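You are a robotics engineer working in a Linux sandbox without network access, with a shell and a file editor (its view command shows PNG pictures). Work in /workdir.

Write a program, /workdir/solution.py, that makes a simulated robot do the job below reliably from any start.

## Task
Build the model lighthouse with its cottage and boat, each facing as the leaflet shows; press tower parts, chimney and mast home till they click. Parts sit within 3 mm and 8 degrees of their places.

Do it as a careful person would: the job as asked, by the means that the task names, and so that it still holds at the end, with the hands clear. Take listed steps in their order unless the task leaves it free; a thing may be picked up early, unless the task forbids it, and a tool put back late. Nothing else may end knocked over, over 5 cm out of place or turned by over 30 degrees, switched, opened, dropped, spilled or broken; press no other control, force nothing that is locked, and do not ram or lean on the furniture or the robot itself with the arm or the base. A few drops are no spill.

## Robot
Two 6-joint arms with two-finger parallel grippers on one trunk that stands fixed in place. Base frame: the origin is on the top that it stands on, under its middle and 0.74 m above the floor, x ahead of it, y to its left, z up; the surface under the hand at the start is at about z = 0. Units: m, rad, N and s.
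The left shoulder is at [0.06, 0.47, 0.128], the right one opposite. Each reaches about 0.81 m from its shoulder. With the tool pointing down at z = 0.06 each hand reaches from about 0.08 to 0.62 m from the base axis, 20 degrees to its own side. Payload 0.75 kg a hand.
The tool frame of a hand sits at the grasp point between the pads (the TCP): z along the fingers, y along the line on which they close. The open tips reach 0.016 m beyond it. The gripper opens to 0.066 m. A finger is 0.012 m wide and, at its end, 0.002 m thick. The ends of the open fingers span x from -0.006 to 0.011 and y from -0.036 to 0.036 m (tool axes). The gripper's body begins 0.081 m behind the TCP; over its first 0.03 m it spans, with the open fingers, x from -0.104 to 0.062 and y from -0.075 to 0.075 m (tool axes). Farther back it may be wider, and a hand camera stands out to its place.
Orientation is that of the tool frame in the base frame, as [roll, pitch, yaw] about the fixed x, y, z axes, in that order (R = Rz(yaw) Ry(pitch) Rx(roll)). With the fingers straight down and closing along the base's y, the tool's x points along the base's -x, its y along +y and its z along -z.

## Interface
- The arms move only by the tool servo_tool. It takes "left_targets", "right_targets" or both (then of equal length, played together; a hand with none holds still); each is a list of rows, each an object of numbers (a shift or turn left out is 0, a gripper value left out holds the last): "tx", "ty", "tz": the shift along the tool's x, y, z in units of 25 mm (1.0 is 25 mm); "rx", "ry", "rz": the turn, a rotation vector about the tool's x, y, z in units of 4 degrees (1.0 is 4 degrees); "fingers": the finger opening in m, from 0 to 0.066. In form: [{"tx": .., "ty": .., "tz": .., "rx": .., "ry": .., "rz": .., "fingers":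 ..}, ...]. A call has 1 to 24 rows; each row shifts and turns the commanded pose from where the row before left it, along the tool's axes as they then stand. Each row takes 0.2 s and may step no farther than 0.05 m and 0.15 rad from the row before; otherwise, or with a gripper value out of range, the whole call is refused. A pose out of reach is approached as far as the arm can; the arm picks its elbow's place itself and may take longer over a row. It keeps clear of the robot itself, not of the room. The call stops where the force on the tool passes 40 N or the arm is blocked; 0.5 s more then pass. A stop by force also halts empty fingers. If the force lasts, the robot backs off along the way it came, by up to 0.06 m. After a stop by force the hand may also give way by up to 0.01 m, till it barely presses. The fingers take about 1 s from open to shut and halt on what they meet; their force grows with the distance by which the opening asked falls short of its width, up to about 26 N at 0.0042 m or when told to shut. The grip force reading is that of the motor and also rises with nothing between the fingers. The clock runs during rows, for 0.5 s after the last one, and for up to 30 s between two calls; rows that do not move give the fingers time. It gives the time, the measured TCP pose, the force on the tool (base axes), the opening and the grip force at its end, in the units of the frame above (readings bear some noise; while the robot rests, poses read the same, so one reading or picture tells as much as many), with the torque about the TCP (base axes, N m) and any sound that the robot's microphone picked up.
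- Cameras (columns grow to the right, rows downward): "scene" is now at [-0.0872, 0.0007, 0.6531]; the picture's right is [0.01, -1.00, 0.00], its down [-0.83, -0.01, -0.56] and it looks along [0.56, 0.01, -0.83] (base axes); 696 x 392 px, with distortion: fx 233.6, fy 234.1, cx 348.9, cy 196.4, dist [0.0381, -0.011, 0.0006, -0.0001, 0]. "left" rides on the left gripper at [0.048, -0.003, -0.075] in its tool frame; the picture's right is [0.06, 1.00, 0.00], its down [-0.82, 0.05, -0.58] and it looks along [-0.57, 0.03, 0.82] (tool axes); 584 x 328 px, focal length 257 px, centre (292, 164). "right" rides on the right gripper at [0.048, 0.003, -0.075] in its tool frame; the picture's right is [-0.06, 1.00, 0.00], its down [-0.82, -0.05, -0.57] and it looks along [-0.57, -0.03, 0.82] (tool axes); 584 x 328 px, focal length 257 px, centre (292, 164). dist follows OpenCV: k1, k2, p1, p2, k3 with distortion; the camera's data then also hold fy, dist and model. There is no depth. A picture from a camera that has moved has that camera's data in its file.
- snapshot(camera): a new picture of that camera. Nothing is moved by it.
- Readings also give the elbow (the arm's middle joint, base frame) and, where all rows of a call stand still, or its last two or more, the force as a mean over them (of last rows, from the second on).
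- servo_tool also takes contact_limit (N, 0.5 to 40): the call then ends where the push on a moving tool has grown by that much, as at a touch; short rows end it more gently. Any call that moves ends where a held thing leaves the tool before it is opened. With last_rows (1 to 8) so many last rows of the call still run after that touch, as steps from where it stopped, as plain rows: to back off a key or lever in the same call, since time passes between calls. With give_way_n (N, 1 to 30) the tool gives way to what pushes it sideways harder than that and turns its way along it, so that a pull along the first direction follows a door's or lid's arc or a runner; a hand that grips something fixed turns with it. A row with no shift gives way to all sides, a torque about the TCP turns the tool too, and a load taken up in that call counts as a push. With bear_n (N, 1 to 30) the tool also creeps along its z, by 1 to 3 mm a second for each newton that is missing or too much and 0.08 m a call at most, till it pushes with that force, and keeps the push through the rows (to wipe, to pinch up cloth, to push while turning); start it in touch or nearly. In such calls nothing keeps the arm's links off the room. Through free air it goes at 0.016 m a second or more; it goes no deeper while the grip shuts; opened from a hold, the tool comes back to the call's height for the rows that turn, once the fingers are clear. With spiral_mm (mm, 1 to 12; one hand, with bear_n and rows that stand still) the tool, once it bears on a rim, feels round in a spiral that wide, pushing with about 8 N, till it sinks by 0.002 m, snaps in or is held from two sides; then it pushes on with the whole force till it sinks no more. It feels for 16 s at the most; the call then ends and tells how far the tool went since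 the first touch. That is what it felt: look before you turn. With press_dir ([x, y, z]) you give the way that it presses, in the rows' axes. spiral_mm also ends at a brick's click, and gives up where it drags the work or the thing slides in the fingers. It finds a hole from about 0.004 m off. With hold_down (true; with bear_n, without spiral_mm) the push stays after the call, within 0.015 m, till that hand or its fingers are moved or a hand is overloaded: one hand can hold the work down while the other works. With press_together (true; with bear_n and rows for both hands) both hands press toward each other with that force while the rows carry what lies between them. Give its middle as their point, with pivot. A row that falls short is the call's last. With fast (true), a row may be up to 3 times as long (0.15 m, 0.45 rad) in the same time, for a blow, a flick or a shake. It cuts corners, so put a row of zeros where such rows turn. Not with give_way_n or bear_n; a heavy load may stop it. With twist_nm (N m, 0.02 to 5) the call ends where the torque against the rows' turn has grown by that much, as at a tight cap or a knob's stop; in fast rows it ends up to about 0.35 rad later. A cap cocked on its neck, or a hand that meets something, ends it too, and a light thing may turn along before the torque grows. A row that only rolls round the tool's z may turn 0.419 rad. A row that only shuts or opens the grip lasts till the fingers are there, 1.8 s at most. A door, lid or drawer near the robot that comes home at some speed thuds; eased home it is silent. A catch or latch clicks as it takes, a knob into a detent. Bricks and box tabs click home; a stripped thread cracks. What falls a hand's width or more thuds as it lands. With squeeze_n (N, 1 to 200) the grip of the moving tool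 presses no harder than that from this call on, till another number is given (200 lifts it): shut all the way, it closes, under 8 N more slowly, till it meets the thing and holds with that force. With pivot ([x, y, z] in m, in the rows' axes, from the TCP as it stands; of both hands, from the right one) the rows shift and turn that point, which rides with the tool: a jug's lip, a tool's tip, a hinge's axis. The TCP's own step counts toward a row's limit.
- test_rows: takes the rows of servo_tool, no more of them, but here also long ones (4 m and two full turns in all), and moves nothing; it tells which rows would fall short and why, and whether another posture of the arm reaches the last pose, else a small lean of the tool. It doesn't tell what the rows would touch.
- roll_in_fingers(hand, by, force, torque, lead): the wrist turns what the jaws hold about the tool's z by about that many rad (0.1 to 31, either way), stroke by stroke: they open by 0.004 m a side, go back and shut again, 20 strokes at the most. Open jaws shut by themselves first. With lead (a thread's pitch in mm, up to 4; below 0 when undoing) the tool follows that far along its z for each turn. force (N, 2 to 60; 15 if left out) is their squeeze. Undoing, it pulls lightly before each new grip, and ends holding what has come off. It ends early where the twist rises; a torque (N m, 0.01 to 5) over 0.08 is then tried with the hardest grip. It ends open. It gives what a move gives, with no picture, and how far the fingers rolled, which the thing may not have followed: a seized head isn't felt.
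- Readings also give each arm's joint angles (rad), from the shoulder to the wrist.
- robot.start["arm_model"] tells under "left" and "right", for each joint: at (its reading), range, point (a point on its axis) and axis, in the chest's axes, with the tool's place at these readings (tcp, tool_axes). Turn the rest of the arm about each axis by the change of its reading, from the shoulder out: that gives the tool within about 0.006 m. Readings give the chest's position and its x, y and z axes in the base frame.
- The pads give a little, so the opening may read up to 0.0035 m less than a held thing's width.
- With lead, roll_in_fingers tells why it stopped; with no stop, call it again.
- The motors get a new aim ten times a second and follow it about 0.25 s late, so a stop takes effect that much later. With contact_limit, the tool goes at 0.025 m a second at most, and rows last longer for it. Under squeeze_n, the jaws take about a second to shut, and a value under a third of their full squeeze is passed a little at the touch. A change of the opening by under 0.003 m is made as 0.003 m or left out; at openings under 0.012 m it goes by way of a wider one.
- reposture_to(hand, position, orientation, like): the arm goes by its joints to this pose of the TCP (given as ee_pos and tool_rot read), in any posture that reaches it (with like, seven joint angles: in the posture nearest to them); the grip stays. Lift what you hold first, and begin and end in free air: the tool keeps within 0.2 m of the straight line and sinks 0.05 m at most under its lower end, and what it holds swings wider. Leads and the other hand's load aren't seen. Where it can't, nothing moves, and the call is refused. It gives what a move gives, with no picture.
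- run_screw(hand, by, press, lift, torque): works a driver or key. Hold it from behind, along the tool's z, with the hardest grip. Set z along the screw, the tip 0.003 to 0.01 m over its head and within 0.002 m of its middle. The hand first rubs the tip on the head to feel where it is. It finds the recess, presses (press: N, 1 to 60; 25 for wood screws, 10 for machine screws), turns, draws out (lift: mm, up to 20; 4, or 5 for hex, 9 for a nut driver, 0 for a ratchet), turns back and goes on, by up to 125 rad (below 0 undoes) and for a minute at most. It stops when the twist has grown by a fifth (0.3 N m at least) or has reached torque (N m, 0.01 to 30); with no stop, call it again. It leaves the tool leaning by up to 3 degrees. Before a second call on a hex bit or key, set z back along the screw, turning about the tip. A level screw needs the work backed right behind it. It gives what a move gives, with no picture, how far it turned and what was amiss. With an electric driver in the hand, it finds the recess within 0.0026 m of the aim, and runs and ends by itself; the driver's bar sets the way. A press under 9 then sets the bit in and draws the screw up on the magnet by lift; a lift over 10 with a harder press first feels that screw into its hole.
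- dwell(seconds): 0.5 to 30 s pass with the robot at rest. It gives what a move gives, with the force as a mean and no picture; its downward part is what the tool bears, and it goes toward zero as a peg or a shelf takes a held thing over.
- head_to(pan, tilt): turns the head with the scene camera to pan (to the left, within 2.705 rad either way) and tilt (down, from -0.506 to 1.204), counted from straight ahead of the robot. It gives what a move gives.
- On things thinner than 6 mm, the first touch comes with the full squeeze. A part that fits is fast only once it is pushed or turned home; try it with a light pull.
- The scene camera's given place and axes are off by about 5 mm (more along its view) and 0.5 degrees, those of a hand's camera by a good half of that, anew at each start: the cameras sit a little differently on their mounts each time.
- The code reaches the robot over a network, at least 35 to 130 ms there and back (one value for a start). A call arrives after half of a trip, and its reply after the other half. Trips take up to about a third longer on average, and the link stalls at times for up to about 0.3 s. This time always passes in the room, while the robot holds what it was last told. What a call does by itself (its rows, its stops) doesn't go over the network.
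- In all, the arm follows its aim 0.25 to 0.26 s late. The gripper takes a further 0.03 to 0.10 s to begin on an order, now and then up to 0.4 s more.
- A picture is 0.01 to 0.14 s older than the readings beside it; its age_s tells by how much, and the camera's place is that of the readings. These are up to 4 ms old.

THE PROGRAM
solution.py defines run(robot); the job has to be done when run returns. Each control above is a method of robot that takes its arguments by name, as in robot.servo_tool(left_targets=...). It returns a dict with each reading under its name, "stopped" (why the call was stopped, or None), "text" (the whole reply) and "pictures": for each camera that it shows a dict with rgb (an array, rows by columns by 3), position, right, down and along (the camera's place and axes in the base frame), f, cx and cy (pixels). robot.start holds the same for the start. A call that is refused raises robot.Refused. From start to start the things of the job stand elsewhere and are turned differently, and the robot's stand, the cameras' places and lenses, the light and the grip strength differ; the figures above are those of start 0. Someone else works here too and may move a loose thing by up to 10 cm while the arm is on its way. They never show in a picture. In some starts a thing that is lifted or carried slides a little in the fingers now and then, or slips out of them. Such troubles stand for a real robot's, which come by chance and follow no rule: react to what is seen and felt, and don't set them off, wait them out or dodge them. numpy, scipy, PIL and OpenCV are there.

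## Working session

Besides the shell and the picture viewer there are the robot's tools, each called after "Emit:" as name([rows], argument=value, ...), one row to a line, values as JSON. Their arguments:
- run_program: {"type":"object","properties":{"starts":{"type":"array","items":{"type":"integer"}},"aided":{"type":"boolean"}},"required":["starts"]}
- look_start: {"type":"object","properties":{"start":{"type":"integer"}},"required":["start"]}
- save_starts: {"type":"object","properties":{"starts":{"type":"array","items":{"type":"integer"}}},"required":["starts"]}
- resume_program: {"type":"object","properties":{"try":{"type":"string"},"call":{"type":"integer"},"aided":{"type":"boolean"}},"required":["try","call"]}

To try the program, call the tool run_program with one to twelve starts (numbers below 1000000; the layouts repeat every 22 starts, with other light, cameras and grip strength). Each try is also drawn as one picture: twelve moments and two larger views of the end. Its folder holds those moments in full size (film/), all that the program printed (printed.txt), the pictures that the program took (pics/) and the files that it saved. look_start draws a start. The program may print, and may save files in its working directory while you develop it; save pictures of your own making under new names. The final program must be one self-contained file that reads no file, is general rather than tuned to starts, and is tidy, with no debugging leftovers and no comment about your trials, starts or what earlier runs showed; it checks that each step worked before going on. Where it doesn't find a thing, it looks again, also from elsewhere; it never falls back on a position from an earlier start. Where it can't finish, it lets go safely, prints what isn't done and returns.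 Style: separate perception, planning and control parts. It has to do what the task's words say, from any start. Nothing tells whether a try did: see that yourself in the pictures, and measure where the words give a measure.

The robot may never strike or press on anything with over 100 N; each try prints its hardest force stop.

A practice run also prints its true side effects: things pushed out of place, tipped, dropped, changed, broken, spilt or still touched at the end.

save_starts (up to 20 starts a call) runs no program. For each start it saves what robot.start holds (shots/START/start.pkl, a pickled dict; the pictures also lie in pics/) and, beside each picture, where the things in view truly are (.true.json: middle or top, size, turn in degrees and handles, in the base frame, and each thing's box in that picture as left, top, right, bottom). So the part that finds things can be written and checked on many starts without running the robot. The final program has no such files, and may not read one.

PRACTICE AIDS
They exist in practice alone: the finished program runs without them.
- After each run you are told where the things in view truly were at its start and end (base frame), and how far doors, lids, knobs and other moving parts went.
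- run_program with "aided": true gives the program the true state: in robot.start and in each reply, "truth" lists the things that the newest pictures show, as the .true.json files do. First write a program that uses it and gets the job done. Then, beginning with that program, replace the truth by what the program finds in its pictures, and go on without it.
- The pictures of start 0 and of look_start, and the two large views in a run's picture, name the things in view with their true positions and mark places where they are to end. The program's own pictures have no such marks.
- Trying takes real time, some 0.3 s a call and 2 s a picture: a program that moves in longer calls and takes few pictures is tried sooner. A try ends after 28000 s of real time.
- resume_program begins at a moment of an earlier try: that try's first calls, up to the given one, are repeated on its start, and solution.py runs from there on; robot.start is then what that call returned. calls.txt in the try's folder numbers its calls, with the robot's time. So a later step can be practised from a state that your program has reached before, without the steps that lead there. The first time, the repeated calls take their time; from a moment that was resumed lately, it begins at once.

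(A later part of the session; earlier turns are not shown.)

```bash
cd /workdir && cat src/00_head.py src/10_frames.py src/20_shapes.py
```

```text
"""Builds the model lighthouse, its cottage and its boat on the island.

Geometry    frames, the shapes of the kit and the kinematics of the arms
Perception  finds things in pictures and keeps a joint estimate of things, arms and cameras
Planning    chooses grasps, regrasps, viewpoints and collision-free paths
Control     moves the soft arms accurately, picks, fits, presses and checks each part

Lengths are in metres and angles in radians, except in the shapes, which are drawn in millimetres.
"""
from dataclasses import dataclass, field
from functools import lru_cache

import cv2
import numpy as np
from scipy.sparse.csgraph import dijkstra
from scipy.spatial import ConvexHull
from scipy.spatial.transform import Rotation

MM = 0.001
DEG = np.pi / 180
UP = np.array([0.0, 0.0, 1.0])


class Trouble(Exception):
    """A step did not work."""
# ======================================================================================
# Geometry: frames
# ======================================================================================

def turn(axis, angle):
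    """Rotation matrices about the x (0), y (1) or z (2) axis."""
    angle = np.asarray(angle, float)
    i, j = (axis + 1) % 3, (axis + 2) % 3
    out = np.zeros(angle.shape + (3, 3))
    out[..., axis, axis] = 1
    out[..., i, i] = out[..., j, j] = np.cos(angle)
    out[..., j, i] = np.sin(angle)
    out[..., i, j] = -out[..., j, i]
    return out


def frame(position=(0, 0, 0), rotation=np.eye(3)):
    position = np.asarray(position, float)
    out = np.zeros(np.broadcast_shapes(position.shape[:-1], rotation.shape[:-2]) + (4, 4))
    out[..., :3, :3], out[..., :3, 3], out[..., 3, 3] = rotation, position, 1
    return out


def inverse(pose):
    back = np.swapaxes(pose[..., :3, :3], -1, -2)
    return frame(-(back @ pose[..., :3, 3:])[..., 0], back)


def apply(pose, points):
    return np.asarray(points, float) @ np.swapaxes(pose[..., :3, :3], -1, -2) + (
        pose[:3, 3] if pose.ndim == 2 else pose[..., None, :3, 3])


def shifted(pose, shift):
    return frame(pose[..., :3, 3] + shift, pose[..., :3, :3])


def nudge(pose, step):
    """The pose shifted by step[:3] and turned about its own origin by the rotation vector step[3:]."""
    return frame(pose[:3, 3] + step[:3], cv2.Rodrigues(np.array(step[3:], float))[0] @ pose[:3, :3])


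def difference(goal, pose):
    """The step that nudges pose to goal."""
    return np.r_[goal[:3, 3] - pose[:3, 3], Rotation.from_matrix(goal[:3, :3] @ pose[:3, :3].T).as_rotvec()]


def lever(offset):
    """Carries a small step of a rigid body over to a point of it that lies at offset."""
    x, y, z = offset
    out = np.eye(6)
    out[:3, 3:] = [[0, z, -y], [-z, 0, x], [y, -x, 0]]
    return out


def norm(vectors):
    return np.linalg.norm(vectors, axis=-1)


def unit(vectors):
    return vectors / np.maximum(norm(vectors)[..., None], 1e-12)


def heading(pose):
    return np.arctan2(pose[1, 0], pose[0, 0])


def wrap(angle):
    return (angle + np.pi) % (2 * np.pi) - np.pi


def spread(shift, angle):
    """A 6 x 6 covariance from the standard deviations of shift and angle (numbers or triples)."""
    return np.diag(np.r_[np.ones(3) * shift, np.ones(3) * angle] ** 2)
# ======================================================================================
# Geometry: shapes (millimetres)
# ======================================================================================

PALETTE = {    # logarithms of red / green, blue / green and brightness: their means, then their deviations
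    "none": (0, 0, 4.4, 0.7, 0.6, 0.9),
    "table": (0.30, -0.37, 4.58, 0.04, 0.06, 0.25), "tray": (-0.03, 0.03, 4.57, 0.035, 0.03, 0.22),
    "white": (0.08, -0.10, 4.93, 0.05, 0.06, 0.3), "wood": (0.15, -0.19, 5.0, 0.05, 0.07, 0.3),
    "red": (1.4, -0.5, 3.6, 0.5, 0.3, 0.55), "black": (0, 0.02, 3.6, 0.07, 0.07, 0.33),
    "glass": (0, -0.02, 5.05, 0.04, 0.05, 0.17), "yellow": (0.26, -1.2, 4.4, 0.07, 0.45, 0.45),
    "brass": (0.31, -1.0, 4.2, 0.1, 0.35, 0.4), "slate": (0.02, -0.01, 4.05, 0.06, 0.05, 0.3),
    "teal": (-0.8, 0, 3.8, 0.4, 0.06, 0.35), "brown": (0.36, -0.3, 3.6, 0.12, 0.15, 0.35),
    "clay": (0.68, -0.75, 4.25, 0.12, 0.28, 0.38), "navy": (-0.07, 0.14, 3.6, 0.16, 0.13, 0.35),
    "sea": (-0.49, 0.18, 4.5, 0.14, 0.05, 0.25), "rock": (0.12, -0.17, 4.68, 0.035, 0.04, 0.2),
    "stone": (0.08, -0.09, 4.98, 0.04, 0.04, 0.2), "card": (0.07, -0.11, 4.75, 0.05, 0.07, 0.4)}
MATERIALS = tuple(PALETTE)


def loft(rings, materials):
    """A surface through rings of equally many points, as corners, triangles and their materials."""
    count = len(rings[0])
    if isinstance(materials, str):
        materials = [materials] * (len(rings) - 1)
    a = (np.arange(len(materials))[:, None] * count + np.arange(count)).ravel()
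    b = a - a % count + (a + 1) % count
    paint = np.repeat([MATERIALS.index(name) for name in materials], count)
    return np.vstack(rings), np.r_[np.c_[a, b, b + count], np.c_[a, b + count, a + count]], np.r_[paint, paint]


def level(outline, z):
    return np.c_[np.asarray(outline, float), np.full(len(outline), z)]


def lathe(profile, materials, at=(0, 0), count=36):
    angles = np.arange(count) * 2 * np.pi / count
    return loft([level(np.c_[np.cos(angles), np.sin(angles)] * radius + at, z) for radius, z in profile], materials)


def hub(ring):
    return np.tile(np.mean(ring, 0), (len(ring), 1))


def closed(rings, material):
    return loft([hub(rings[0]), *rings, hub(rings[-1])], material)


def rectangle(width, depth, at=(0, 0)):
    return np.array([(-width, -depth), (width, -depth), (width, depth), (-width, depth)]) / 2 + at


def rounded(width, depth, radius):
    angles = (np.arange(4)[:, None] + np.linspace(0, 1, 5)) * np.pi / 2
    corners = np.array([(1, 1), (-1, 1), (-1, -1), (1, -1)])[:, None] * (width / 2 - radius, depth / 2 - radius)
    return (np.stack([np.cos(angles), np.sin(angles)], -1) * radius + corners).reshape(-1, 2)


def inset(outline, by):
    along = unit(np.roll(outline, -1, 0) - outline)
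    inward = np.c_[-along[:, 1], along[:, 0]]
    mitre = inward + np.roll(inward, 1, 0)
    return outline + by * mitre / (mitre * inward).sum(1, keepdims=True)


def prism(outline, low, high, material, chamfer=0.0, drop=None):
    outline, drop = np.asarray(outline, float), chamfer if drop is None else drop
    return closed([level(outline, low), level(outline, high - drop), level(inset(outline, chamfer), high)], material)


def round_peg(radius, low, high, at=(0, 0), count=32):
    return lathe([(0, low), (radius, low), (radius, high - 2), (radius - 1, high), (0, high)], "wood", at, count)


def square_peg(width, depth, low, high, at=(0, 0)):
    return prism(rectangle(width, depth, at), low, high, "wood", 1.3, 1.9)


def pane(left, right, low, high, y, quarter=0, y_high=None):
    """A painted door or window on the wall that faces -y, turned by so many quarters."""
    y_high = y if y_high is None else y_high
    ring = np.array([(left, y, low), (right, y, low), (right, y_high, high), (left, y_high, high)])
    ring = ring @ turn(2, quarter * np.pi / 2).T
    return loft([ring, hub(ring)], "navy")


class Mesh:
    """Triangles, and the edges among them that can show in a picture."""

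    def __init__(self, pieces, soft=False):
        self.soft = soft    # its edges are rounded, so only the silhouette is of use
        corners, faces, paints, offset = [], [], [], 0
        for points, triangles, paint in pieces:
            _, first, same = np.unique(np.round(points, 6) + 0.0, axis=0, return_index=True, return_inverse=True)
            corners.append(points * MM)
            faces.append(first[same.ravel()][triangles] + offset)
            paints.append(paint)
            offset += len(points)
        self.corners, faces = np.vstack(corners), np.vstack(faces)
        a, b, c = self.corners[faces.T]
        normals = np.cross(b - a, c - a)
        real = norm(normals) > 1e-12
        self.faces, self.normals, self.paint = faces[real], unit(normals[real]), np.concatenate(paints)[real]
        self.areas = norm(normals[real]) / 2
        beside = {}
        for index, face in enumerate(self.faces):
            for pair in zip(face, np.roll(face, 1)):
                beside.setdefault((min(pair), max(pair)), []).append(index)
        sides = np.array([(faces[0], faces[-1]) for faces in beside.values()])
        flatness = (self.normals[sides[:, 0]] * self.normals[sides[:, 1]]).sum(1)
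        crease = (flatness < 0.55) | (np.ptp(self.paint[sides], axis=1) > 0) | (sides[:, 0] == sides[:, 1])
        keep = crease | (flatness < 0.9999)
        self.edges, self.sides, self.crease = np.array(list(beside))[keep], sides[keep], crease[keep]
        self.turned = np.zeros(len(self.edges), bool)    # the edges that look the same however it is turned about its axis
        self.low, self.high = self.corners.min(0), self.corners.max(0)
        self.middle = (self.low + self.high) / 2
        self.radius = norm(self.corners - self.middle).max()
        self.hull = self.corners[ConvexHull(self.corners).vertices]

    def scatter(self, count):
        """Points spread evenly over the surface, with their normals and materials."""
        total = np.cumsum(self.areas)
        face = np.searchsorted(total, (np.arange(count) + 0.5) / count * total[-1])
        shares = np.random.default_rng(0).dirichlet((1.5, 1.5, 1.5), count)
        return (self.corners[self.faces[face]] * shares[..., None]).sum(1), self.normals[face], self.paint[face]


def block(width, depth, low, high, at=(0, 0), radius=0.0, pose=np.eye(4)):
    """A collision solid: its frame, its half sizes and the radius of its upright edges."""
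    middle = frame(np.array([*at, (low + high) / 2]) * MM)
    return pose @ middle, np.array([width, depth, high - low]) / 2 * MM, radius * MM


def drum(radius, low, high, at=(0, 0)):
    return block(2 * radius, 2 * radius, low, high, at, radius)


@dataclass(eq=False)
class Kind:
    """A piece of the kit: how it looks, where it goes and how it can be held."""
    name: str
    mesh: Mesh
    solids: list
    round: bool = False     # it looks the same at every turn about its axis
    on: str = None          # the piece that it goes onto
    seat: tuple = None      # its place in that piece's frame
    depth: float = 0        # how far it slides on
    clicks: bool = False
    grips: tuple = ()       # azimuth of the lean (degrees), width, point of contact, how far behind the fingertips
    fold: int = 1           # in so many turns about its axis it looks and fits the same
    spare_grips: tuple = () # less sure ones, for places that the others don't reach
    facings: int = 1        # in so many turns about its axis only its details tell which way it faces
    rise: float = None      # how high over its seat it comes clear, if that is more than the depth

    def __post_init__(self):
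        self.rise = self.rise or self.depth
        if self.round or self.facings > 4:
            self.mesh.turned = self.mesh.paint[self.mesh.sides[:, 0]] != MATERIALS.index("navy")


ROCK = np.array([(-99.8, 65.6), (-113.7, 39.9), (-111.8, -5.2), (-95.8, -30.2), (-49.1, -33.4), (-22.2, -12.2),
                 (-21.3, -4.3), (29.7, -5.9), (69.6, 6.1), (79.6, 40.1), (61.6, 68.2), (-33.9, 66.5)])
SEA_TOP, ROCK_TOP, TRAY_FLOOR = 16, 30, 4
TOWER_AT, COTTAGE_AT, BOAT_AT = (-66, 18), (26, 34), (62, -43)


def island_kind():
    sea = rectangle(240, 150)
    pieces = [closed([level(inset(sea, 2), 0), level(sea, 2), level(sea, SEA_TOP - 2), level(inset(sea, 2), SEA_TOP)], "sea"),
              loft([level(ROCK, SEA_TOP), level(ROCK, ROCK_TOP - 2), level(inset(ROCK, 1.4), ROCK_TOP),
                    level(ROCK * 0 + (-45, 25), ROCK_TOP)], "rock"),
              square_peg(22, 22, ROCK_TOP, 40, TOWER_AT), square_peg(36, 18, ROCK_TOP, 38, COTTAGE_AT),
              square_peg(26, 11, SEA_TOP, 23, BOAT_AT)]
    pieces += [prism(rectangle(23, 7.3, (-66, -36.3 - 7.3 * step)), SEA_TOP, 26 - 4 * step, "stone") for step in range(3)]
    return Kind("island", Mesh(pieces), [block(240, 150, 0, SEA_TOP), block(94, 100, 0, ROCK_TOP, (-67, 16), 22),
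                                         block(130, 74, 0, ROCK_TOP, (15, 31), 15), block(23, 22, 0, 25, (-66, -43)),
                                         block(22, 22, 0, 40, TOWER_AT), block(36, 18, 0, 38, COTTAGE_AT),
                                         block(26, 11, 0, 23, BOAT_AT)])


def ring_kind(name, material, below, above, peg, on, seat, height=34, door=False):
    pieces = [lathe([(0, 0), (below, 0), (above, height), (0, height)], material, count=40),
              round_peg(peg, height, height + 10)]
    if door:
        pieces.append(pane(-6.2, 6.2, 2, 25, -below - 0.1, y_high=-below + 1.4))
    grips = [(azimuth, below + above, (0, 0, height * 0.55), 13) for azimuth in (range(0, 360, 15) if door else [0])]
    return Kind(name, Mesh(pieces), [drum(below, 0, height / 2), drum((below + above) / 2, 0, height),
                                     drum(peg, 0, height + 10)], not door, on, seat, 10, True, tuple(grips),
                facings=72 if door else 1)


def tower_kinds():
    gallery = [lathe([(0, 0), (15.5, 0), (17.1, 9), (27, 9), (27, 20.7), (23.8, 20.7), (23.8, 14), (0, 14)], "black", count=40),
               lathe([(12, 14), (12, 20.5), (11, 22), (4, 22), (4, 14), (0, 14)], ["wood"] * 3 + ["black"] * 2)]
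    beacon = [lathe([(0, 0), (3, 0), (3, 7.5), (7.5, 7.5), (7.5, 19), (5.7, 23.5), (2.4, 26), (0, 26)], "yellow", count=24)]
    glass = [lathe([(12, 0), (15.6, 0), (15.6, 38), (12, 38), (12, 0)], "glass", count=40)]
    dome = [lathe([(0, 0), (11, 0), (11, 6.4), (18.5, 6.4), (19, 14), (18, 16), (15, 21), (10.5, 26), (2.4, 29.6),
                   (2.4, 35), (3.8, 35.5), (1.8, 40), (0, 40)], ["red"] * 9 + ["brass"] * 3)]
    return [
        ring_kind("foot", "white", 29, 26.6, 13.4, "island", (*TOWER_AT, ROCK_TOP), 38, door=True),
        ring_kind("wide red ring", "red", 26.2, 24, 12.1, "foot", (0, 0, 38)),
        ring_kind("wide white ring", "white", 24.1, 21.8, 10.3, "wide red ring", (0, 0, 34)),
        ring_kind("narrow red ring", "red", 21.1, 18.9, 9.2, "wide white ring", (0, 0, 34)),
        ring_kind("narrow white ring", "white", 19.1, 17.2, 7.4, "narrow red ring", (0, 0, 34)),
        Kind("gallery", Mesh(gallery), [drum(17, 0, 22), drum(27, 9, 21)], True, "narrow white ring", (0, 0, 34), 10, True,
             ((0, 54, (0, 0, 15), 8),)),
        Kind("beacon", Mesh(beacon), [drum(3, 0, 8), drum(7.5, 7.5, 26)], True, "gallery", (0, 0, 14.5), 7.5, True,
             ((0, 15, (0, 0, 17), 5),)),
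        Kind("glass", Mesh(glass), [drum(15.6, 0, 38)], True, "gallery", (0, 0, 14), 8, True, ((0, 31, (0, 0, 25), 12),),
             rise=27),
        Kind("dome", Mesh(dome), [drum(11, 0, 26), drum(19, 6.4, 18), drum(4, 0, 40)], True, "glass", (0, 0, 31.6), 6.4, True,
             ((0, 38, (0, 0, 11.5), 7),))]


def cottage_kinds():
    walls = [prism(rectangle(52, 34), 0, 27.5, "white"), square_peg(32, 16, 27.5, 35), pane(-4.4, 4.4, 0.3, 17.7, -17.1),
             pane(12, 20, 10.5, 19.2, -17.1), pane(-20, -12, 10.5, 19.2, -17.1)]
    gables = [np.array([(x, -20, 0), (x, 20, 0), (x, 20, 8.5), (x, 0, 22.7), (x, -20, 8.5)]) for x in (-28, 28)]
    stack = np.array([(10, -7, 17.7), (24, -7, 17.7), (24, 0, 22.7), (24, 7, 17.7), (10, 7, 17.7), (10, 0, 22.7)])
    roof = [closed(gables, "slate"), closed([stack, level(stack[:, :2], 28.6)], "white"), round_peg(3, 28.6, 38, (17, 0), 16)]
    chimney = [lathe([(3.5, 8), (3.5, 0), (6.3, 0), (6.3, 16), (3.5, 16), (3.5, 8)], ["black"] + ["clay"] * 3 + ["black"], count=24)]
    return [
        Kind("cottage", Mesh(walls), [block(52, 34, 0, 27.5), block(32, 16, 0, 35)], False, "island", (*COTTAGE_AT, ROCK_TOP),
             8, False, tuple((azimuth, 52 if azimuth % 180 else 34, (0, 0, 17), 11) for azimuth in (0, 90, 180, 270)), facings=2),
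        Kind("roof", Mesh(roof), [block(56, 40, 0, 10), block(56, 20, 0, 20), block(14, 14, 0, 28.6, (17, 0)),
                                  drum(3, 0, 38, (17, 0))], False, "cottage", (0, 0, 27.5), 7.5, False,
             tuple((azimuth, 56, (0, 0, 11), 7) if azimuth % 180 else (azimuth, 40, (0, 0, 6), 4) for azimuth in (0, 90, 180, 270)),
             facings=2),
        Kind("chimney", Mesh(chimney), [drum(6.3, 0, 16)], True, "roof", (17, 0, 28.6), 9.4, True, ((0, 12.6, (0, 0, 9), 4.5),))]


def boat_kinds():
    side = [(-36, 11), (-22.3, 14), (9.8, 14), (26, 8)]
    plan = np.array([(x, -y) for x, y in side] + [(36, 0)] + side[::-1])
    boat = [loft([level(plan * 0, 0), level(plan, 0), level(plan, 17.5), level(plan * (0.915, 0.86) - (0.3, 0), 17.51),
                  level(plan * 0, 17.51)], ["teal"] * 3 + ["wood"]),
            square_peg(10, 10, 17.5, 24.8, (-19, 0)), round_peg(2.6, 17.5, 27, (13, 0), 16)]
    wheelhouse = [prism(rectangle(18, 18), 0, 18.5, "yellow"), prism(rectangle(20.4, 20.4), 18.5, 20, "white")]
    wheelhouse += [pane(-5.3, 5.3, 10.2, 14.8, -9.1, quarter) for quarter in range(4)]
    mast = [lathe([(0, 0), (6, 0), (6, 16), (2.5, 16), (1.8, 58.4), (3.2, 61), (1.9, 64), (0, 64)],
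                  ["brown"] * 4 + ["red"] * 3, count=20)]
    return [
        Kind("boat", Mesh(boat), [block(56, 28, 0, 17.5, (-8, 0), 5), block(30, 14, 0, 17.5, (21, 0), 7),
                                  block(10, 10, 0, 24.8, (-19, 0)), drum(2.6, 0, 27, (13, 0))], False, "island",
             (*BOAT_AT, SEA_TOP), 7, False, ((0, 28, (-5, 0, 10), 7), (180, 28, (-5, 0, 10), 7)), facings=2,
             spare_grips=tuple((azimuth, 5.2, (13, 0, 23), 2) for azimuth in range(0, 360, 15))),
        Kind("wheelhouse", Mesh(wheelhouse), [block(19, 19, 0, 20)], False, "boat", (-19, 0, 17.5), 7.3, False,
             ((0, 20, (0, 0, 12), 6),), fold=4, spare_grips=((45, 27, (0, 0, 15), 7),)),
        Kind("mast", Mesh(mast), [drum(6, 0, 16), drum(3, 0, 64)], True, "boat", (13, 0, 17.5), 9.5, True,
             ((0, 12, (0, 0, 10), 5),))]


def fixture_kinds():
    tray = [loft([level(rounded(*size), z) for *size, z in [(264, 313, 14, 0), (271, 321, 14, 6), (268, 318, 12.5, 13),
                                                           (262, 312, 10, 13), (255, 305, 8, 4), (0, 0, 0, 4)]], "tray")]
    rims = [block(8, 321, 0, 13, (x, 0)) for x in (-131.5, 131.5)] + [block(271, 8, 0, 13, (0, y)) for y in (-156.5, 156.5)]
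    slope = frame((0, -0.095, 0), turn(0, -30 * DEG))
    board = prism(rectangle(420, 3), 0, 305, "card")
    leaflet = [prism(rectangle(420, 193), 0, 2, "card"), (apply(slope, board[0] * MM) / MM, *board[1:])]
    leaflet += [closed([np.array([(x + side, -92, 2), (x + side, 84, 2), (x + side, 22, 200)]) for side in (-1.5, 1.5)], "card")
                for x in (-126, 126)]
    return [Kind("tray", Mesh(tray, soft=True), [block(262, 312, 0, TRAY_FLOOR), *rims]),
            Kind("leaflet", Mesh(leaflet), [block(420, 4, 0, 305, pose=slope), block(256, 110, 0, 150, (0, 30))]),
            Kind("holder", Mesh([lathe([(0, 0), (9.6, 0), (9.6, 11), (0, 11)], "wood", count=24)]), [drum(9.6, 0, 11)], True),
            Kind("peg", Mesh([round_peg(2.6, 0, 8, count=12)]), [drum(2.6, 0, 8)], True)]


PARTS = tower_kinds() + cottage_kinds() + boat_kinds()    # in the order of the leaflet's steps
KINDS = {kind.name: kind for kind in [island_kind(), *PARTS, *fixture_kinds()]}


@lru_cache
def rests(kind):
    """The poses in which a piece can lie on level ground, upright first."""
    hull = ConvexHull(kind.mesh.hull)
    cones = kind.mesh.hull[hull.simplices] - kind.mesh.middle
    volumes = np.abs(np.linalg.det(cones))
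    centre = kind.mesh.middle + volumes @ cones.sum(1) / 4 / volumes.sum()
    poses, downs = [frame((0, 0, 3 * MM * (kind.name == "beacon")))], [-UP]
    for *down, offset in hull.equations:
        down = np.array(down)
        foot = centre - (centre @ down + offset) * down
        if kind.mesh.radius < 0.05 and (hull.equations @ np.r_[foot, 1]).max() < 1e-7:
            down = np.array([np.hypot(*down[:2]), 0, down[2]]) if kind.round else down
            if (np.array(downs) @ down).max() < np.cos((12 if kind.round else 35) * DEG):
                rotation = turn(1, np.arccos(np.clip(-down[2], -1, 1))) @ turn(2, -np.arctan2(down[1], down[0]))
                downs.append(down)
                poses.append(frame(-UP * (kind.mesh.hull @ rotation[2]).min(), rotation))
    return poses


def finger_hulls(opening):
    """Convex clouds of points in the tool frame that enclose what a hand's camera sees of its fingers."""
    wedge = [(-2.5, 0, 16), (7.5, 0, 16), (7.5, 1.5, 16), (25, 2, -60), (25, 27, -60), (-14, 2.5, -75), (-14, 90, -75)]
    bar = [(x, y, z) for x, z in ((26, -43), (32, -50), (20, -60)) for y in (6, 30)]
    return [(np.array(cloud) * MM + (0, opening / 2, 0)) * (1, side, 1) for cloud in (wedge, bar) for side in (1, -1)]
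```

```bash
cd /workdir && cat src/30_kin.py src/40_vision.py
```

```text
# ======================================================================================
# Geometry: arms
# ======================================================================================

SIDES = ("left", "right")
OTHER = {"left": "right", "right": "left"}
SHOULDER = {"left": np.array([0.06, 0.47, 0.128]), "right": np.array([0.06, -0.47, 0.128])}
SENSE = {"left": -1, "right": 1}
UPPER_ARM, FOREARM, HAND = np.array([0.05955, 0, 0.3]), 0.3, 0.1997
LOWEST = np.array([-3.0, -1.75, 0.36, -3.0, 0.25, -3.0])
HIGHEST = np.array([3.0, 1.2, 3.0, 3.0, 2.15, 3.0])
WIDE_OPEN = 0.066


def links(side, joints):
    """The frames of the upper arm, the forearm and the tool at these joint angles."""
    q = np.moveaxis(np.asarray(joints, float), -1, 0)
    sense = SENSE[side]
    upper = turn(2, sense * q[0]) @ turn(1, q[1])
    elbow = SHOULDER[side] + upper @ UPPER_ARM
    fore = upper @ turn(1, q[2]) @ turn(2, sense * q[3])
    hand = fore @ turn(1, q[4]) @ turn(2, sense * q[5])
    tcp = elbow + FOREARM * fore[..., 2] + HAND * hand[..., 2]
    return frame(SHOULDER[side], upper), frame(elbow, fore), frame(tcp, hand)


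def forward(side, joints):
    return links(side, joints)[2]


def backward(side, tool):
    """The joint angles that put the tool there; NaN where it is out of reach."""
    wrist = tool[..., :3, 3] - HAND * tool[..., :3, 2] - SHOULDER[side]
    upper, crook = norm(UPPER_ARM), np.arctan2(UPPER_ARM[0], UPPER_ARM[2])
    cosine = (norm(wrist) ** 2 - upper ** 2 - FOREARM ** 2) / (2 * upper * FOREARM)
    bend = np.where(np.abs(cosine) < 1, np.arccos(np.clip(cosine, -1, 1)), np.nan)
    waist = np.arctan2(wrist[..., 1], wrist[..., 0])
    shoulder = (np.arctan2(norm(wrist[..., :2]), wrist[..., 2]) - crook
                - np.arctan2(FOREARM * np.sin(bend), upper + FOREARM * np.cos(bend)))
    rest = turn(1, -shoulder - bend - crook) @ turn(2, -waist) @ tool[..., :3, :3]
    sense = SENSE[side]
    return np.stack([sense * waist, shoulder, bend + crook,
                     sense * np.arctan2(rest[..., 1, 2], rest[..., 0, 2]),
                     np.arccos(np.clip(rest[..., 2, 2], -1, 1)),
                     sense * np.arctan2(rest[..., 2, 1], -rest[..., 2, 0])], -1)


def within_range(joints):
    return ((joints > LOWEST) & (joints < HIGHEST)).all(-1)


def jacobian(side, joints):
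    """How the tool shifts and turns with each joint."""
    upper, fore, tool = links(side, joints)
    sense, wrist = SENSE[side], tool[..., :3, 3] - HAND * tool[..., :3, 2]
    axes = np.stack(np.broadcast_arrays(sense * UP, upper[..., :3, 1], upper[..., :3, 1], sense * fore[..., :3, 2],
                                        fore[..., :3, 1], sense * tool[..., :3, 2]), -2)
    points = np.stack([upper[..., :3, 3]] * 2 + [fore[..., :3, 3]] + [wrist] * 3, -2)
    return np.swapaxes(np.concatenate([np.cross(axes, tool[..., None, :3, 3] - points), axes], -1), -1, -2)


def leaning(azimuth, lean):
    """The tool's rotation with the fingers leaning from straight down toward the azimuth.

    With a positive lean the hand's camera is on the lower side.
    """
    return turn(2, azimuth) @ turn(1, np.pi - np.asarray(lean))
# ======================================================================================
# Perception: pictures
# ======================================================================================

WORKSPACE = np.array([(0.43, 0), (0.37, 0.62)])    # the middle and the half sizes of the ground that the arms work on


class View:
    """One picture, with the pose of its camera and the bodies (mesh, pose) that are expected in it."""

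    def __init__(self, picture):
        rgb = np.asarray(picture["rgb"])
        self.focal, self.centre = picture["f"], np.array([picture["cx"], picture["cy"]]) - 0.5
        if "dist" in picture:
            lens = np.array([[self.focal, 0, self.centre[0]], [0, picture["fy"], self.centre[1]], [0, 0, 1]])
            ideal = lens.copy()
            ideal[1, 1] = self.focal
            rgb = cv2.undistort(rgb, lens, np.array(picture["dist"], float), None, ideal)
        self.image = cv2.GaussianBlur(rgb.astype("f4"), (0, 0), 0.6)
        self.size = np.array(rgb.shape[1::-1])
        axes = np.c_[picture["right"], picture["down"], picture["along"]]
        self.pose = frame(picture["position"], Rotation.from_matrix(axes).as_matrix())
        self.usable = np.pad(np.ones(self.size[::-1] - 6, bool), 3)
        self.maps = {}

    def project(self, seen):
        """Pixels of points in the camera's frame."""
        return seen[..., :2] / np.maximum(seen[..., 2:], 1e-4) * self.focal + self.centre

    def pixels(self, points):
        return self.project(apply(inverse(self.pose), points))

    def rays(self, pixels):
        return np.concatenate([(pixels - self.centre) / self.focal, np.ones_like(pixels[..., :1])], -1)

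    def lookup(self, table, pixels):
        index = np.clip(np.rint(pixels), 0, self.size - 1).astype(int)
        return table[index[..., 1], index[..., 0]]

    def colours(self, pixels):
        pixels = pixels.astype("f4")
        return cv2.remap(self.image, pixels[..., 0], pixels[..., 1], cv2.INTER_LINEAR, borderMode=cv2.BORDER_REPLICATE)

    def slopes(self):
        """For each of eight directions, how clear an edge runs across it at each pixel (0 to 1)."""
        if "slopes" not in self.maps:
            smooth = cv2.GaussianBlur(self.image, (0, 0), 0.8)
            across, down = (cv2.Sobel(smooth, -1, *order) / 8 for order in ((1, 0), (0, 1)))
            sizes = np.array([contrast(across * np.float32(np.cos(a)) + down * np.float32(np.sin(a)), smooth)
                              for a in np.arange(8) * np.pi / 8])
            clear = np.tanh(sizes / 0.07) * (sizes / (sizes.max(0) + 1e-6)) ** 3 * self.usable
            self.maps["slopes"] = np.moveaxis(clear, 0, -1).astype("f4")
        return self.maps["slopes"]

    def ground(self, pixels):
        """Where the rays of pixels meet the table's plane."""
        rays = self.rays(pixels) @ self.pose[:3, :3].T
        return self.pose[:3, 3] - rays * (self.pose[2, 3] / np.minimum(rays[..., 2:], -1e-3))

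    def tones(self):
        """The picture in the palette's terms, balanced so that the table and the trays have their usual colours."""
        if "tones" not in self.maps:
            logs = np.log(self.image + 8)
            tones = np.stack([logs[..., 0] - logs[..., 1], logs[..., 2] - logs[..., 1], logs.mean(-1)], -1)
            pixels = np.mgrid[:self.size[0]:4, :self.size[1]:4].reshape(2, -1).T
            pixels = pixels[in_workspace(self.ground(pixels)) & self.lookup(self.usable, pixels)]
            offsets = np.vstack([self.lookup(tones, pixels) - PALETTE[name][:3] for name in ("table", "tray")])
            cast = np.zeros(3)
            for width in (2, 1.5, 1, 1):
                weights = np.exp(-0.5 * (((offsets - cast) / (0.05, 0.05, 0.3) / width) ** 2).sum(1))
                cast = weights @ offsets / (weights.sum() + 5)
            self.maps["tones"] = (tones - cast).astype("f4")
        return self.maps["tones"]

    def likeness(self):
        """For each material and pixel, how much more the pixel looks like it than like the bare ground (0 to 1)."""
        if "likeness" not in self.maps:
            odds = np.array([likelihood(self.tones(), material) for material in range(len(MATERIALS))], "f4")
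            ground = odds[:3].sum(0) - odds * (np.arange(len(odds)) < 3)[:, None, None]
            self.maps["likeness"] = (odds / (odds + ground + 1e-6)).astype("f2")
        return self.maps["likeness"]

    def cover(self, clouds, margin=0):
        """The pixels inside the convex hulls of clouds of points."""
        covered = np.zeros(self.usable.shape, "u1")
        for cloud in clouds:
            seen = apply(inverse(self.pose), cloud)
            if seen[:, 2].max() > 0.02:
                pixels = self.project(np.c_[seen[:, :2], np.maximum(seen[:, 2], 0.005)])
                cv2.fillConvexPoly(covered, cv2.convexHull(np.rint(pixels).astype("i4")), 1)
        return cv2.dilate(covered, np.ones((2 * margin + 1,) * 2, "u1")) > 0

    def cast(self, bodies, pixels):
        """Depth, index of the body and material that each pixel shows."""
        rays, to_camera = self.rays(pixels), inverse(self.pose)
        depth, which, paint = np.full(len(rays), 9.0), np.full(len(rays), -1), np.zeros(len(rays), int)
        for index, (mesh, pose) in enumerate(bodies):
            corners, chosen = apply(to_camera @ pose, mesh.corners), np.arange(len(rays))
            if corners[:, 2].min() > 0.005:
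                box = self.project(corners)
                chosen = np.flatnonzero(((pixels >= box.min(0)) & (pixels <= box.max(0))).all(1))
            if not len(chosen) or corners[:, 2].max() < 0.005:
                continue
            facing = np.flatnonzero((mesh.normals @ (to_camera @ pose)[:3, :3].T * corners[mesh.faces[:, 0]]).sum(1) < 0)
            if not len(facing):
                continue
            triangles = corners[mesh.faces[facing].T]
            walls = np.cross(triangles, np.roll(triangles, -1, 0))
            sides = rays[chosen] @ np.swapaxes(walls, 1, 2)
            volume = (walls[0] * triangles[2]).sum(1)
            hits = np.where(sides.max(0) <= 0, volume / np.minimum(sides.sum(0), -1e-20), 9.0)
            first, nearest = hits.argmin(1), hits.min(1)
            nearer = nearest < depth[chosen]
            hit = chosen[nearer]
            depth[hit], which[hit], paint[hit] = nearest[nearer], index, mesh.paint[facing[first[nearer]]]
        return depth, which, paint

    def outline(self, bodies, most=160):
        """Points on the visible edges of the first body, or None."""
        mesh, pose = bodies[0]
        relative = inverse(self.pose) @ pose
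        corners = apply(relative, mesh.corners)
        facing = ((mesh.normals @ relative[:3, :3].T * corners[mesh.faces[:, 0]]).sum(1) < 0)[mesh.sides]
        shown = np.flatnonzero(((facing[:, 0] != facing[:, 1]) | (mesh.crease & facing[:, 0]))
                               & (corners[mesh.edges][..., 2].max(1) > 0.02))
        if not len(shown):
            return None
        start, end = corners[mesh.edges[shown].T]
        lengths = norm(np.cross(unit(start), unit(end))) * self.focal
        total = np.r_[0, np.cumsum(lengths)]
        gap = np.clip(total[-1] / most / 1.5, 1.5, 9)
        marks = np.arange(gap / 2, total[-1], gap)
        edge = np.searchsorted(total, marks) - 1
        points = start[edge] + (end - start)[edge] * ((marks - total[edge]) / lengths[edge])[:, None]
        inside = (points[:, 2] > 0.02) & self.lookup(self.usable, self.project(points))
        points, edge = points[inside], edge[inside]
        pixels = self.project(points)
        normals = unit(self.project(points + unit(end - start)[edge] * 1e-4) - pixels)[:, ::-1] * (-1, 1)
        depth, which, paint = (found.reshape(3, -1) for found in self.cast(
            bodies, np.vstack([pixels, pixels - 1.2 * normals, pixels + 1.2 * normals])))
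        sharp = (np.abs(depth[1] - depth[2]) > 0.006) | facing[shown[edge]].all(1)
        distinct = (paint[1] != paint[2]) | (sharp & (not mesh.soft))
        keep = (depth[0] > points[:, 2] - 0.0008) & (which[1:] == 0).any(0) & distinct
        if keep.sum() < 8:
            return None
        off = np.abs(depth[1:] - points[:, 2])
        flip = (which[1] != 0) | ((which[2] == 0) & (off[1] < off[0]))
        return Outline(apply(inverse(relative), points[keep]), np.where(flip[:, None], -normals, normals)[keep],
                       mesh.turned[shown[edge]][keep], gap * keep.sum() / total[-1] * (1 + 2 * mesh.soft), gap)

    def find_edges(self, pixels, outline, reach):
        """For each pixel, how far along its normal the edge lies in the picture, and how clear it is."""
        steps = np.arange(-reach - 1, reach + 1.01, 0.5)
        line = pixels[:, None] + outline.normals[:, None] * steps[:, None]
        along = outline.normals[:, None, ::-1] * (1, -1)
        colours = (self.colours(line) + self.colours(line + along) + self.colours(line - along)) / 3
        strength = contrast(colours[:, 2:] - colours[:, :-2], colours[:, 1:-1])
        peak = ((strength[:, 1:-1] >= strength[:, :-2]) & (strength[:, 1:-1] > strength[:, 2:])
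                & self.lookup(self.usable, line[:, 2:-2]))
        steps = steps[2:-2]
        merit = peak * np.tanh(strength[:, 1:-1] / 0.25) * np.exp(-0.5 * (steps / (0.7 * reach)) ** 2)
        best, rows = merit.argmax(1), np.arange(len(pixels))
        before, top, after = (strength[rows, best + k] for k in range(3))
        offsets = steps[best] + 0.25 * (before - after) / np.minimum(before - 2 * top + after, -1e-6)
        weights = (merit.max(1) > 0) * np.clip((top - 0.03) / 0.1, 0, 1)
        return np.where(weights > 0, offsets, 0), weights

    def sensitivity(self, pose, outline, direction=None):
        """How far an outline's pixels move along their normals, or a given direction, when the body's pose is nudged."""
        normals = outline.normals if direction is None else np.tile(direction, (len(outline.points), 1))
        arms, axis = outline.points @ pose[:3, :3].T, pose[:3, 2]
        seen = apply(inverse(self.pose), arms + pose[:3, 3])
        push = np.c_[normals, -(normals * seen[:, :2]).sum(1) / seen[:, 2]] * self.focal / seen[:, 2:]
        push = push @ self.pose[:3, :3].T
        twist = np.cross(arms, push)
        return np.c_[push, twist - np.outer(twist @ axis * outline.turned, axis)]

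    def bias(self, mesh, pose, outline):
        """The covariance of the error that all edges of one fit share, as they are blurred and drawn roughly."""
        middle = apply(pose, outline.points).mean(0)
        sight = middle - self.pose[:3, 3]
        distance, size = norm(sight), norm(outline.points - outline.points.mean(0)).mean()
        slip = 0.2 * distance / self.focal + (1 if mesh.soft else 0.1) * MM
        covariance = spread(slip, slip / size)
        covariance[:3, :3] += np.outer(sight, sight) * (slip / size) ** 2
        back = lever(pose[:3, 3] - middle)
        return back @ covariance @ back.T


def likelihood(tones, material):
    """How likely tones are for a material (an index, or one for each tone); the tails are heavy."""
    entry = np.array(list(PALETTE.values()), "f4")[material]
    distance = (((tones - entry[..., :3]) / entry[..., 3:]) ** 2).sum(-1)
    return (1 + distance / 8) ** -5.5 / entry[..., 3:].prod(-1)


def in_workspace(points):
    return (np.abs(points[..., :2] - WORKSPACE[0]) < WORKSPACE[1]).all(-1)


def ground_grid(step):
    (x, y), (depth, width) = WORKSPACE
    return np.mgrid[x - depth:x + depth:step, y - width:y + width:step, 0:1].reshape(3, -1).T


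def contrast(change, colour):
    """The size of a change of colour relative to the brightness; a change of hue counts more than one of shade."""
    shade = (change * unit(colour + 12)).sum(-1) ** 2
    return np.sqrt(0.5 * shade + 4 * np.maximum((change ** 2).sum(-1) - shade, 0)) / (colour.mean(-1) + 30)


@dataclass
class Outline:
    points: np.ndarray      # in the body's frame
    normals: np.ndarray     # in the picture, outward
    turned: np.ndarray      # whether a point's edge stays where it is when the body turns about its axis
    share: float            # how much of the body's edges is in sight
    gap: float              # pixels from point to point


@dataclass
class Fit:
    pose: np.ndarray
    information: np.ndarray
    quality: float
    outline: Outline


def interior(view, bodies, count=300):
    """A grid of the usable pixels that show the first body, with their materials and the area that each stands for."""
    box = view.pixels(apply(bodies[0][1], bodies[0][0].hull))
    low, high = np.clip(box.min(0), 0, view.size), np.clip(box.max(0), 0, view.size)
    step = max(np.sqrt(np.prod(high - low) / count), 1)
    pixels = np.mgrid[low[0]:high[0]:step, low[1]:high[1]:step].reshape(2, -1).T
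    pixels = pixels[view.lookup(view.usable, pixels)]
    _, which, paint = view.cast(bodies, pixels)
    return pixels[which == 0], paint[which == 0], step ** 2


def colour_match(view, bodies):
    pixels, paint, _ = interior(view, bodies)
    index = np.clip(np.rint(pixels), 0, view.size - 1).astype(int)
    return view.likeness()[paint, index[:, 1], index[:, 0]].astype(float).sum() / (len(paint) + 1)


def refine(view, bodies, expected, prior, reaches=(5, 3.5, 2.5, 2)):
    """Fits the first body to the edges near it; prior is the covariance of its pose about the expected one."""
    (mesh, pose), others = bodies[0], list(bodies[1:])
    stiffness = np.linalg.inv(prior)
    outline = None
    for stage, reach in enumerate(reaches):
        if stage % 2 == 0:
            outline = view.outline([(mesh, pose)] + others)
            if outline is None:
                return None
        pixels = view.pixels(apply(pose, outline.points))
        offsets, clear = view.find_edges(pixels, outline, reach)
        goals = (pixels * outline.normals).sum(1) + offsets
        for _ in range(3):
            misses = goals - (view.pixels(apply(pose, outline.points)) * outline.normals).sum(1)
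            matrix = view.sensitivity(pose, outline)
            weights = clear / (1 + (misses / (0.3 * reach)) ** 2) * min(outline.gap / 3, 1.5)
            information = matrix.T @ (matrix * weights[:, None])
            pose = nudge(pose, np.linalg.solve(information + stiffness,
                                               matrix.T @ (weights * misses) + stiffness @ difference(expected, pose)))
    return Fit(pose, information, float(np.mean(clear * np.exp(-0.5 * (misses / 0.9) ** 2))), outline)


def slide(view, pose, outline, prior, span):
    """Slides the outline over the picture; gives the best score and the pose that goes with it."""
    pick = np.linspace(0, len(outline.points) - 1, min(len(outline.points), 70)).astype(int)
    points, normals = outline.points[pick], outline.normals[pick]
    pixels = view.pixels(apply(pose, points))
    matrices = [view.sensitivity(pose, outline, axis)[pick] for axis in np.eye(2)]
    mean = np.array([matrix.mean(0) for matrix in matrices])
    blur = mean @ prior @ mean.T + np.eye(2)
    marks = np.arange(-span, span + 1, 2 if span > 12 else 1)
    shifts = np.stack(np.meshgrid(marks, marks), -1).reshape(-1, 2)
    distance = (shifts @ np.linalg.inv(blur) * shifts).sum(1)
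    shifts, distance = shifts[distance < 16], distance[distance < 16]
    index = np.clip(np.rint(pixels).astype(int) + shifts[:, None], 0, view.size - 1)
    direction = np.rint(np.arctan2(normals[:, 1], normals[:, 0]) * 8 / np.pi).astype(int) % 8
    scores = view.slopes()[index[..., 1], index[..., 0], direction].mean(1) - 0.004 * distance
    best, matrix = scores.argmax(), np.vstack(matrices)
    step = np.linalg.solve(matrix.T @ matrix + np.linalg.inv(prior), matrix.T @ np.repeat(shifts[best], len(points)))
    return scores[best], nudge(pose, step)


def register(view, bodies, prior, outline):
    """Fits the first body, searching as widely as the prior asks."""
    mesh, expected = bodies[0]
    matrix = view.sensitivity(expected, outline)
    doubt = np.sqrt(np.percentile((matrix @ prior * matrix).sum(1), 90))
    if doubt < 1.8:
        return refine(view, bodies, expected, prior)
    moves = np.array([view.sensitivity(expected, outline, axis) for axis in np.eye(2)])
    root = np.linalg.cholesky(prior)
    _, sizes, modes = np.linalg.svd((moves - moves.mean(1, keepdims=True)).reshape(-1, 6) @ root, full_matrices=False)
    counts = np.minimum(np.rint(sizes[:2] / np.sqrt(len(matrix)) / 1.5), 4).astype(int)
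    trials = []
    for a in np.linspace(-2, 2, 2 * counts[0] + 1) * (counts[0] > 0):
        for b in np.linspace(-2, 2, 2 * counts[1] + 1) * (counts[1] > 0):
            if a * a + b * b < 6:
                pose = nudge(expected, root @ (a * modes[0] + b * modes[1]))
                trials.append(slide(view, pose, outline, prior, int(min(3.5 * doubt + 2, 70))))
    trials.sort(key=lambda trial: -trial[0])
    fits = [refine(view, [(mesh, pose)] + list(bodies[1:]), expected, prior) for _, pose in trials[:3]]
    return max(filter(None, fits), key=lambda fit: fit.quality, default=None)
```

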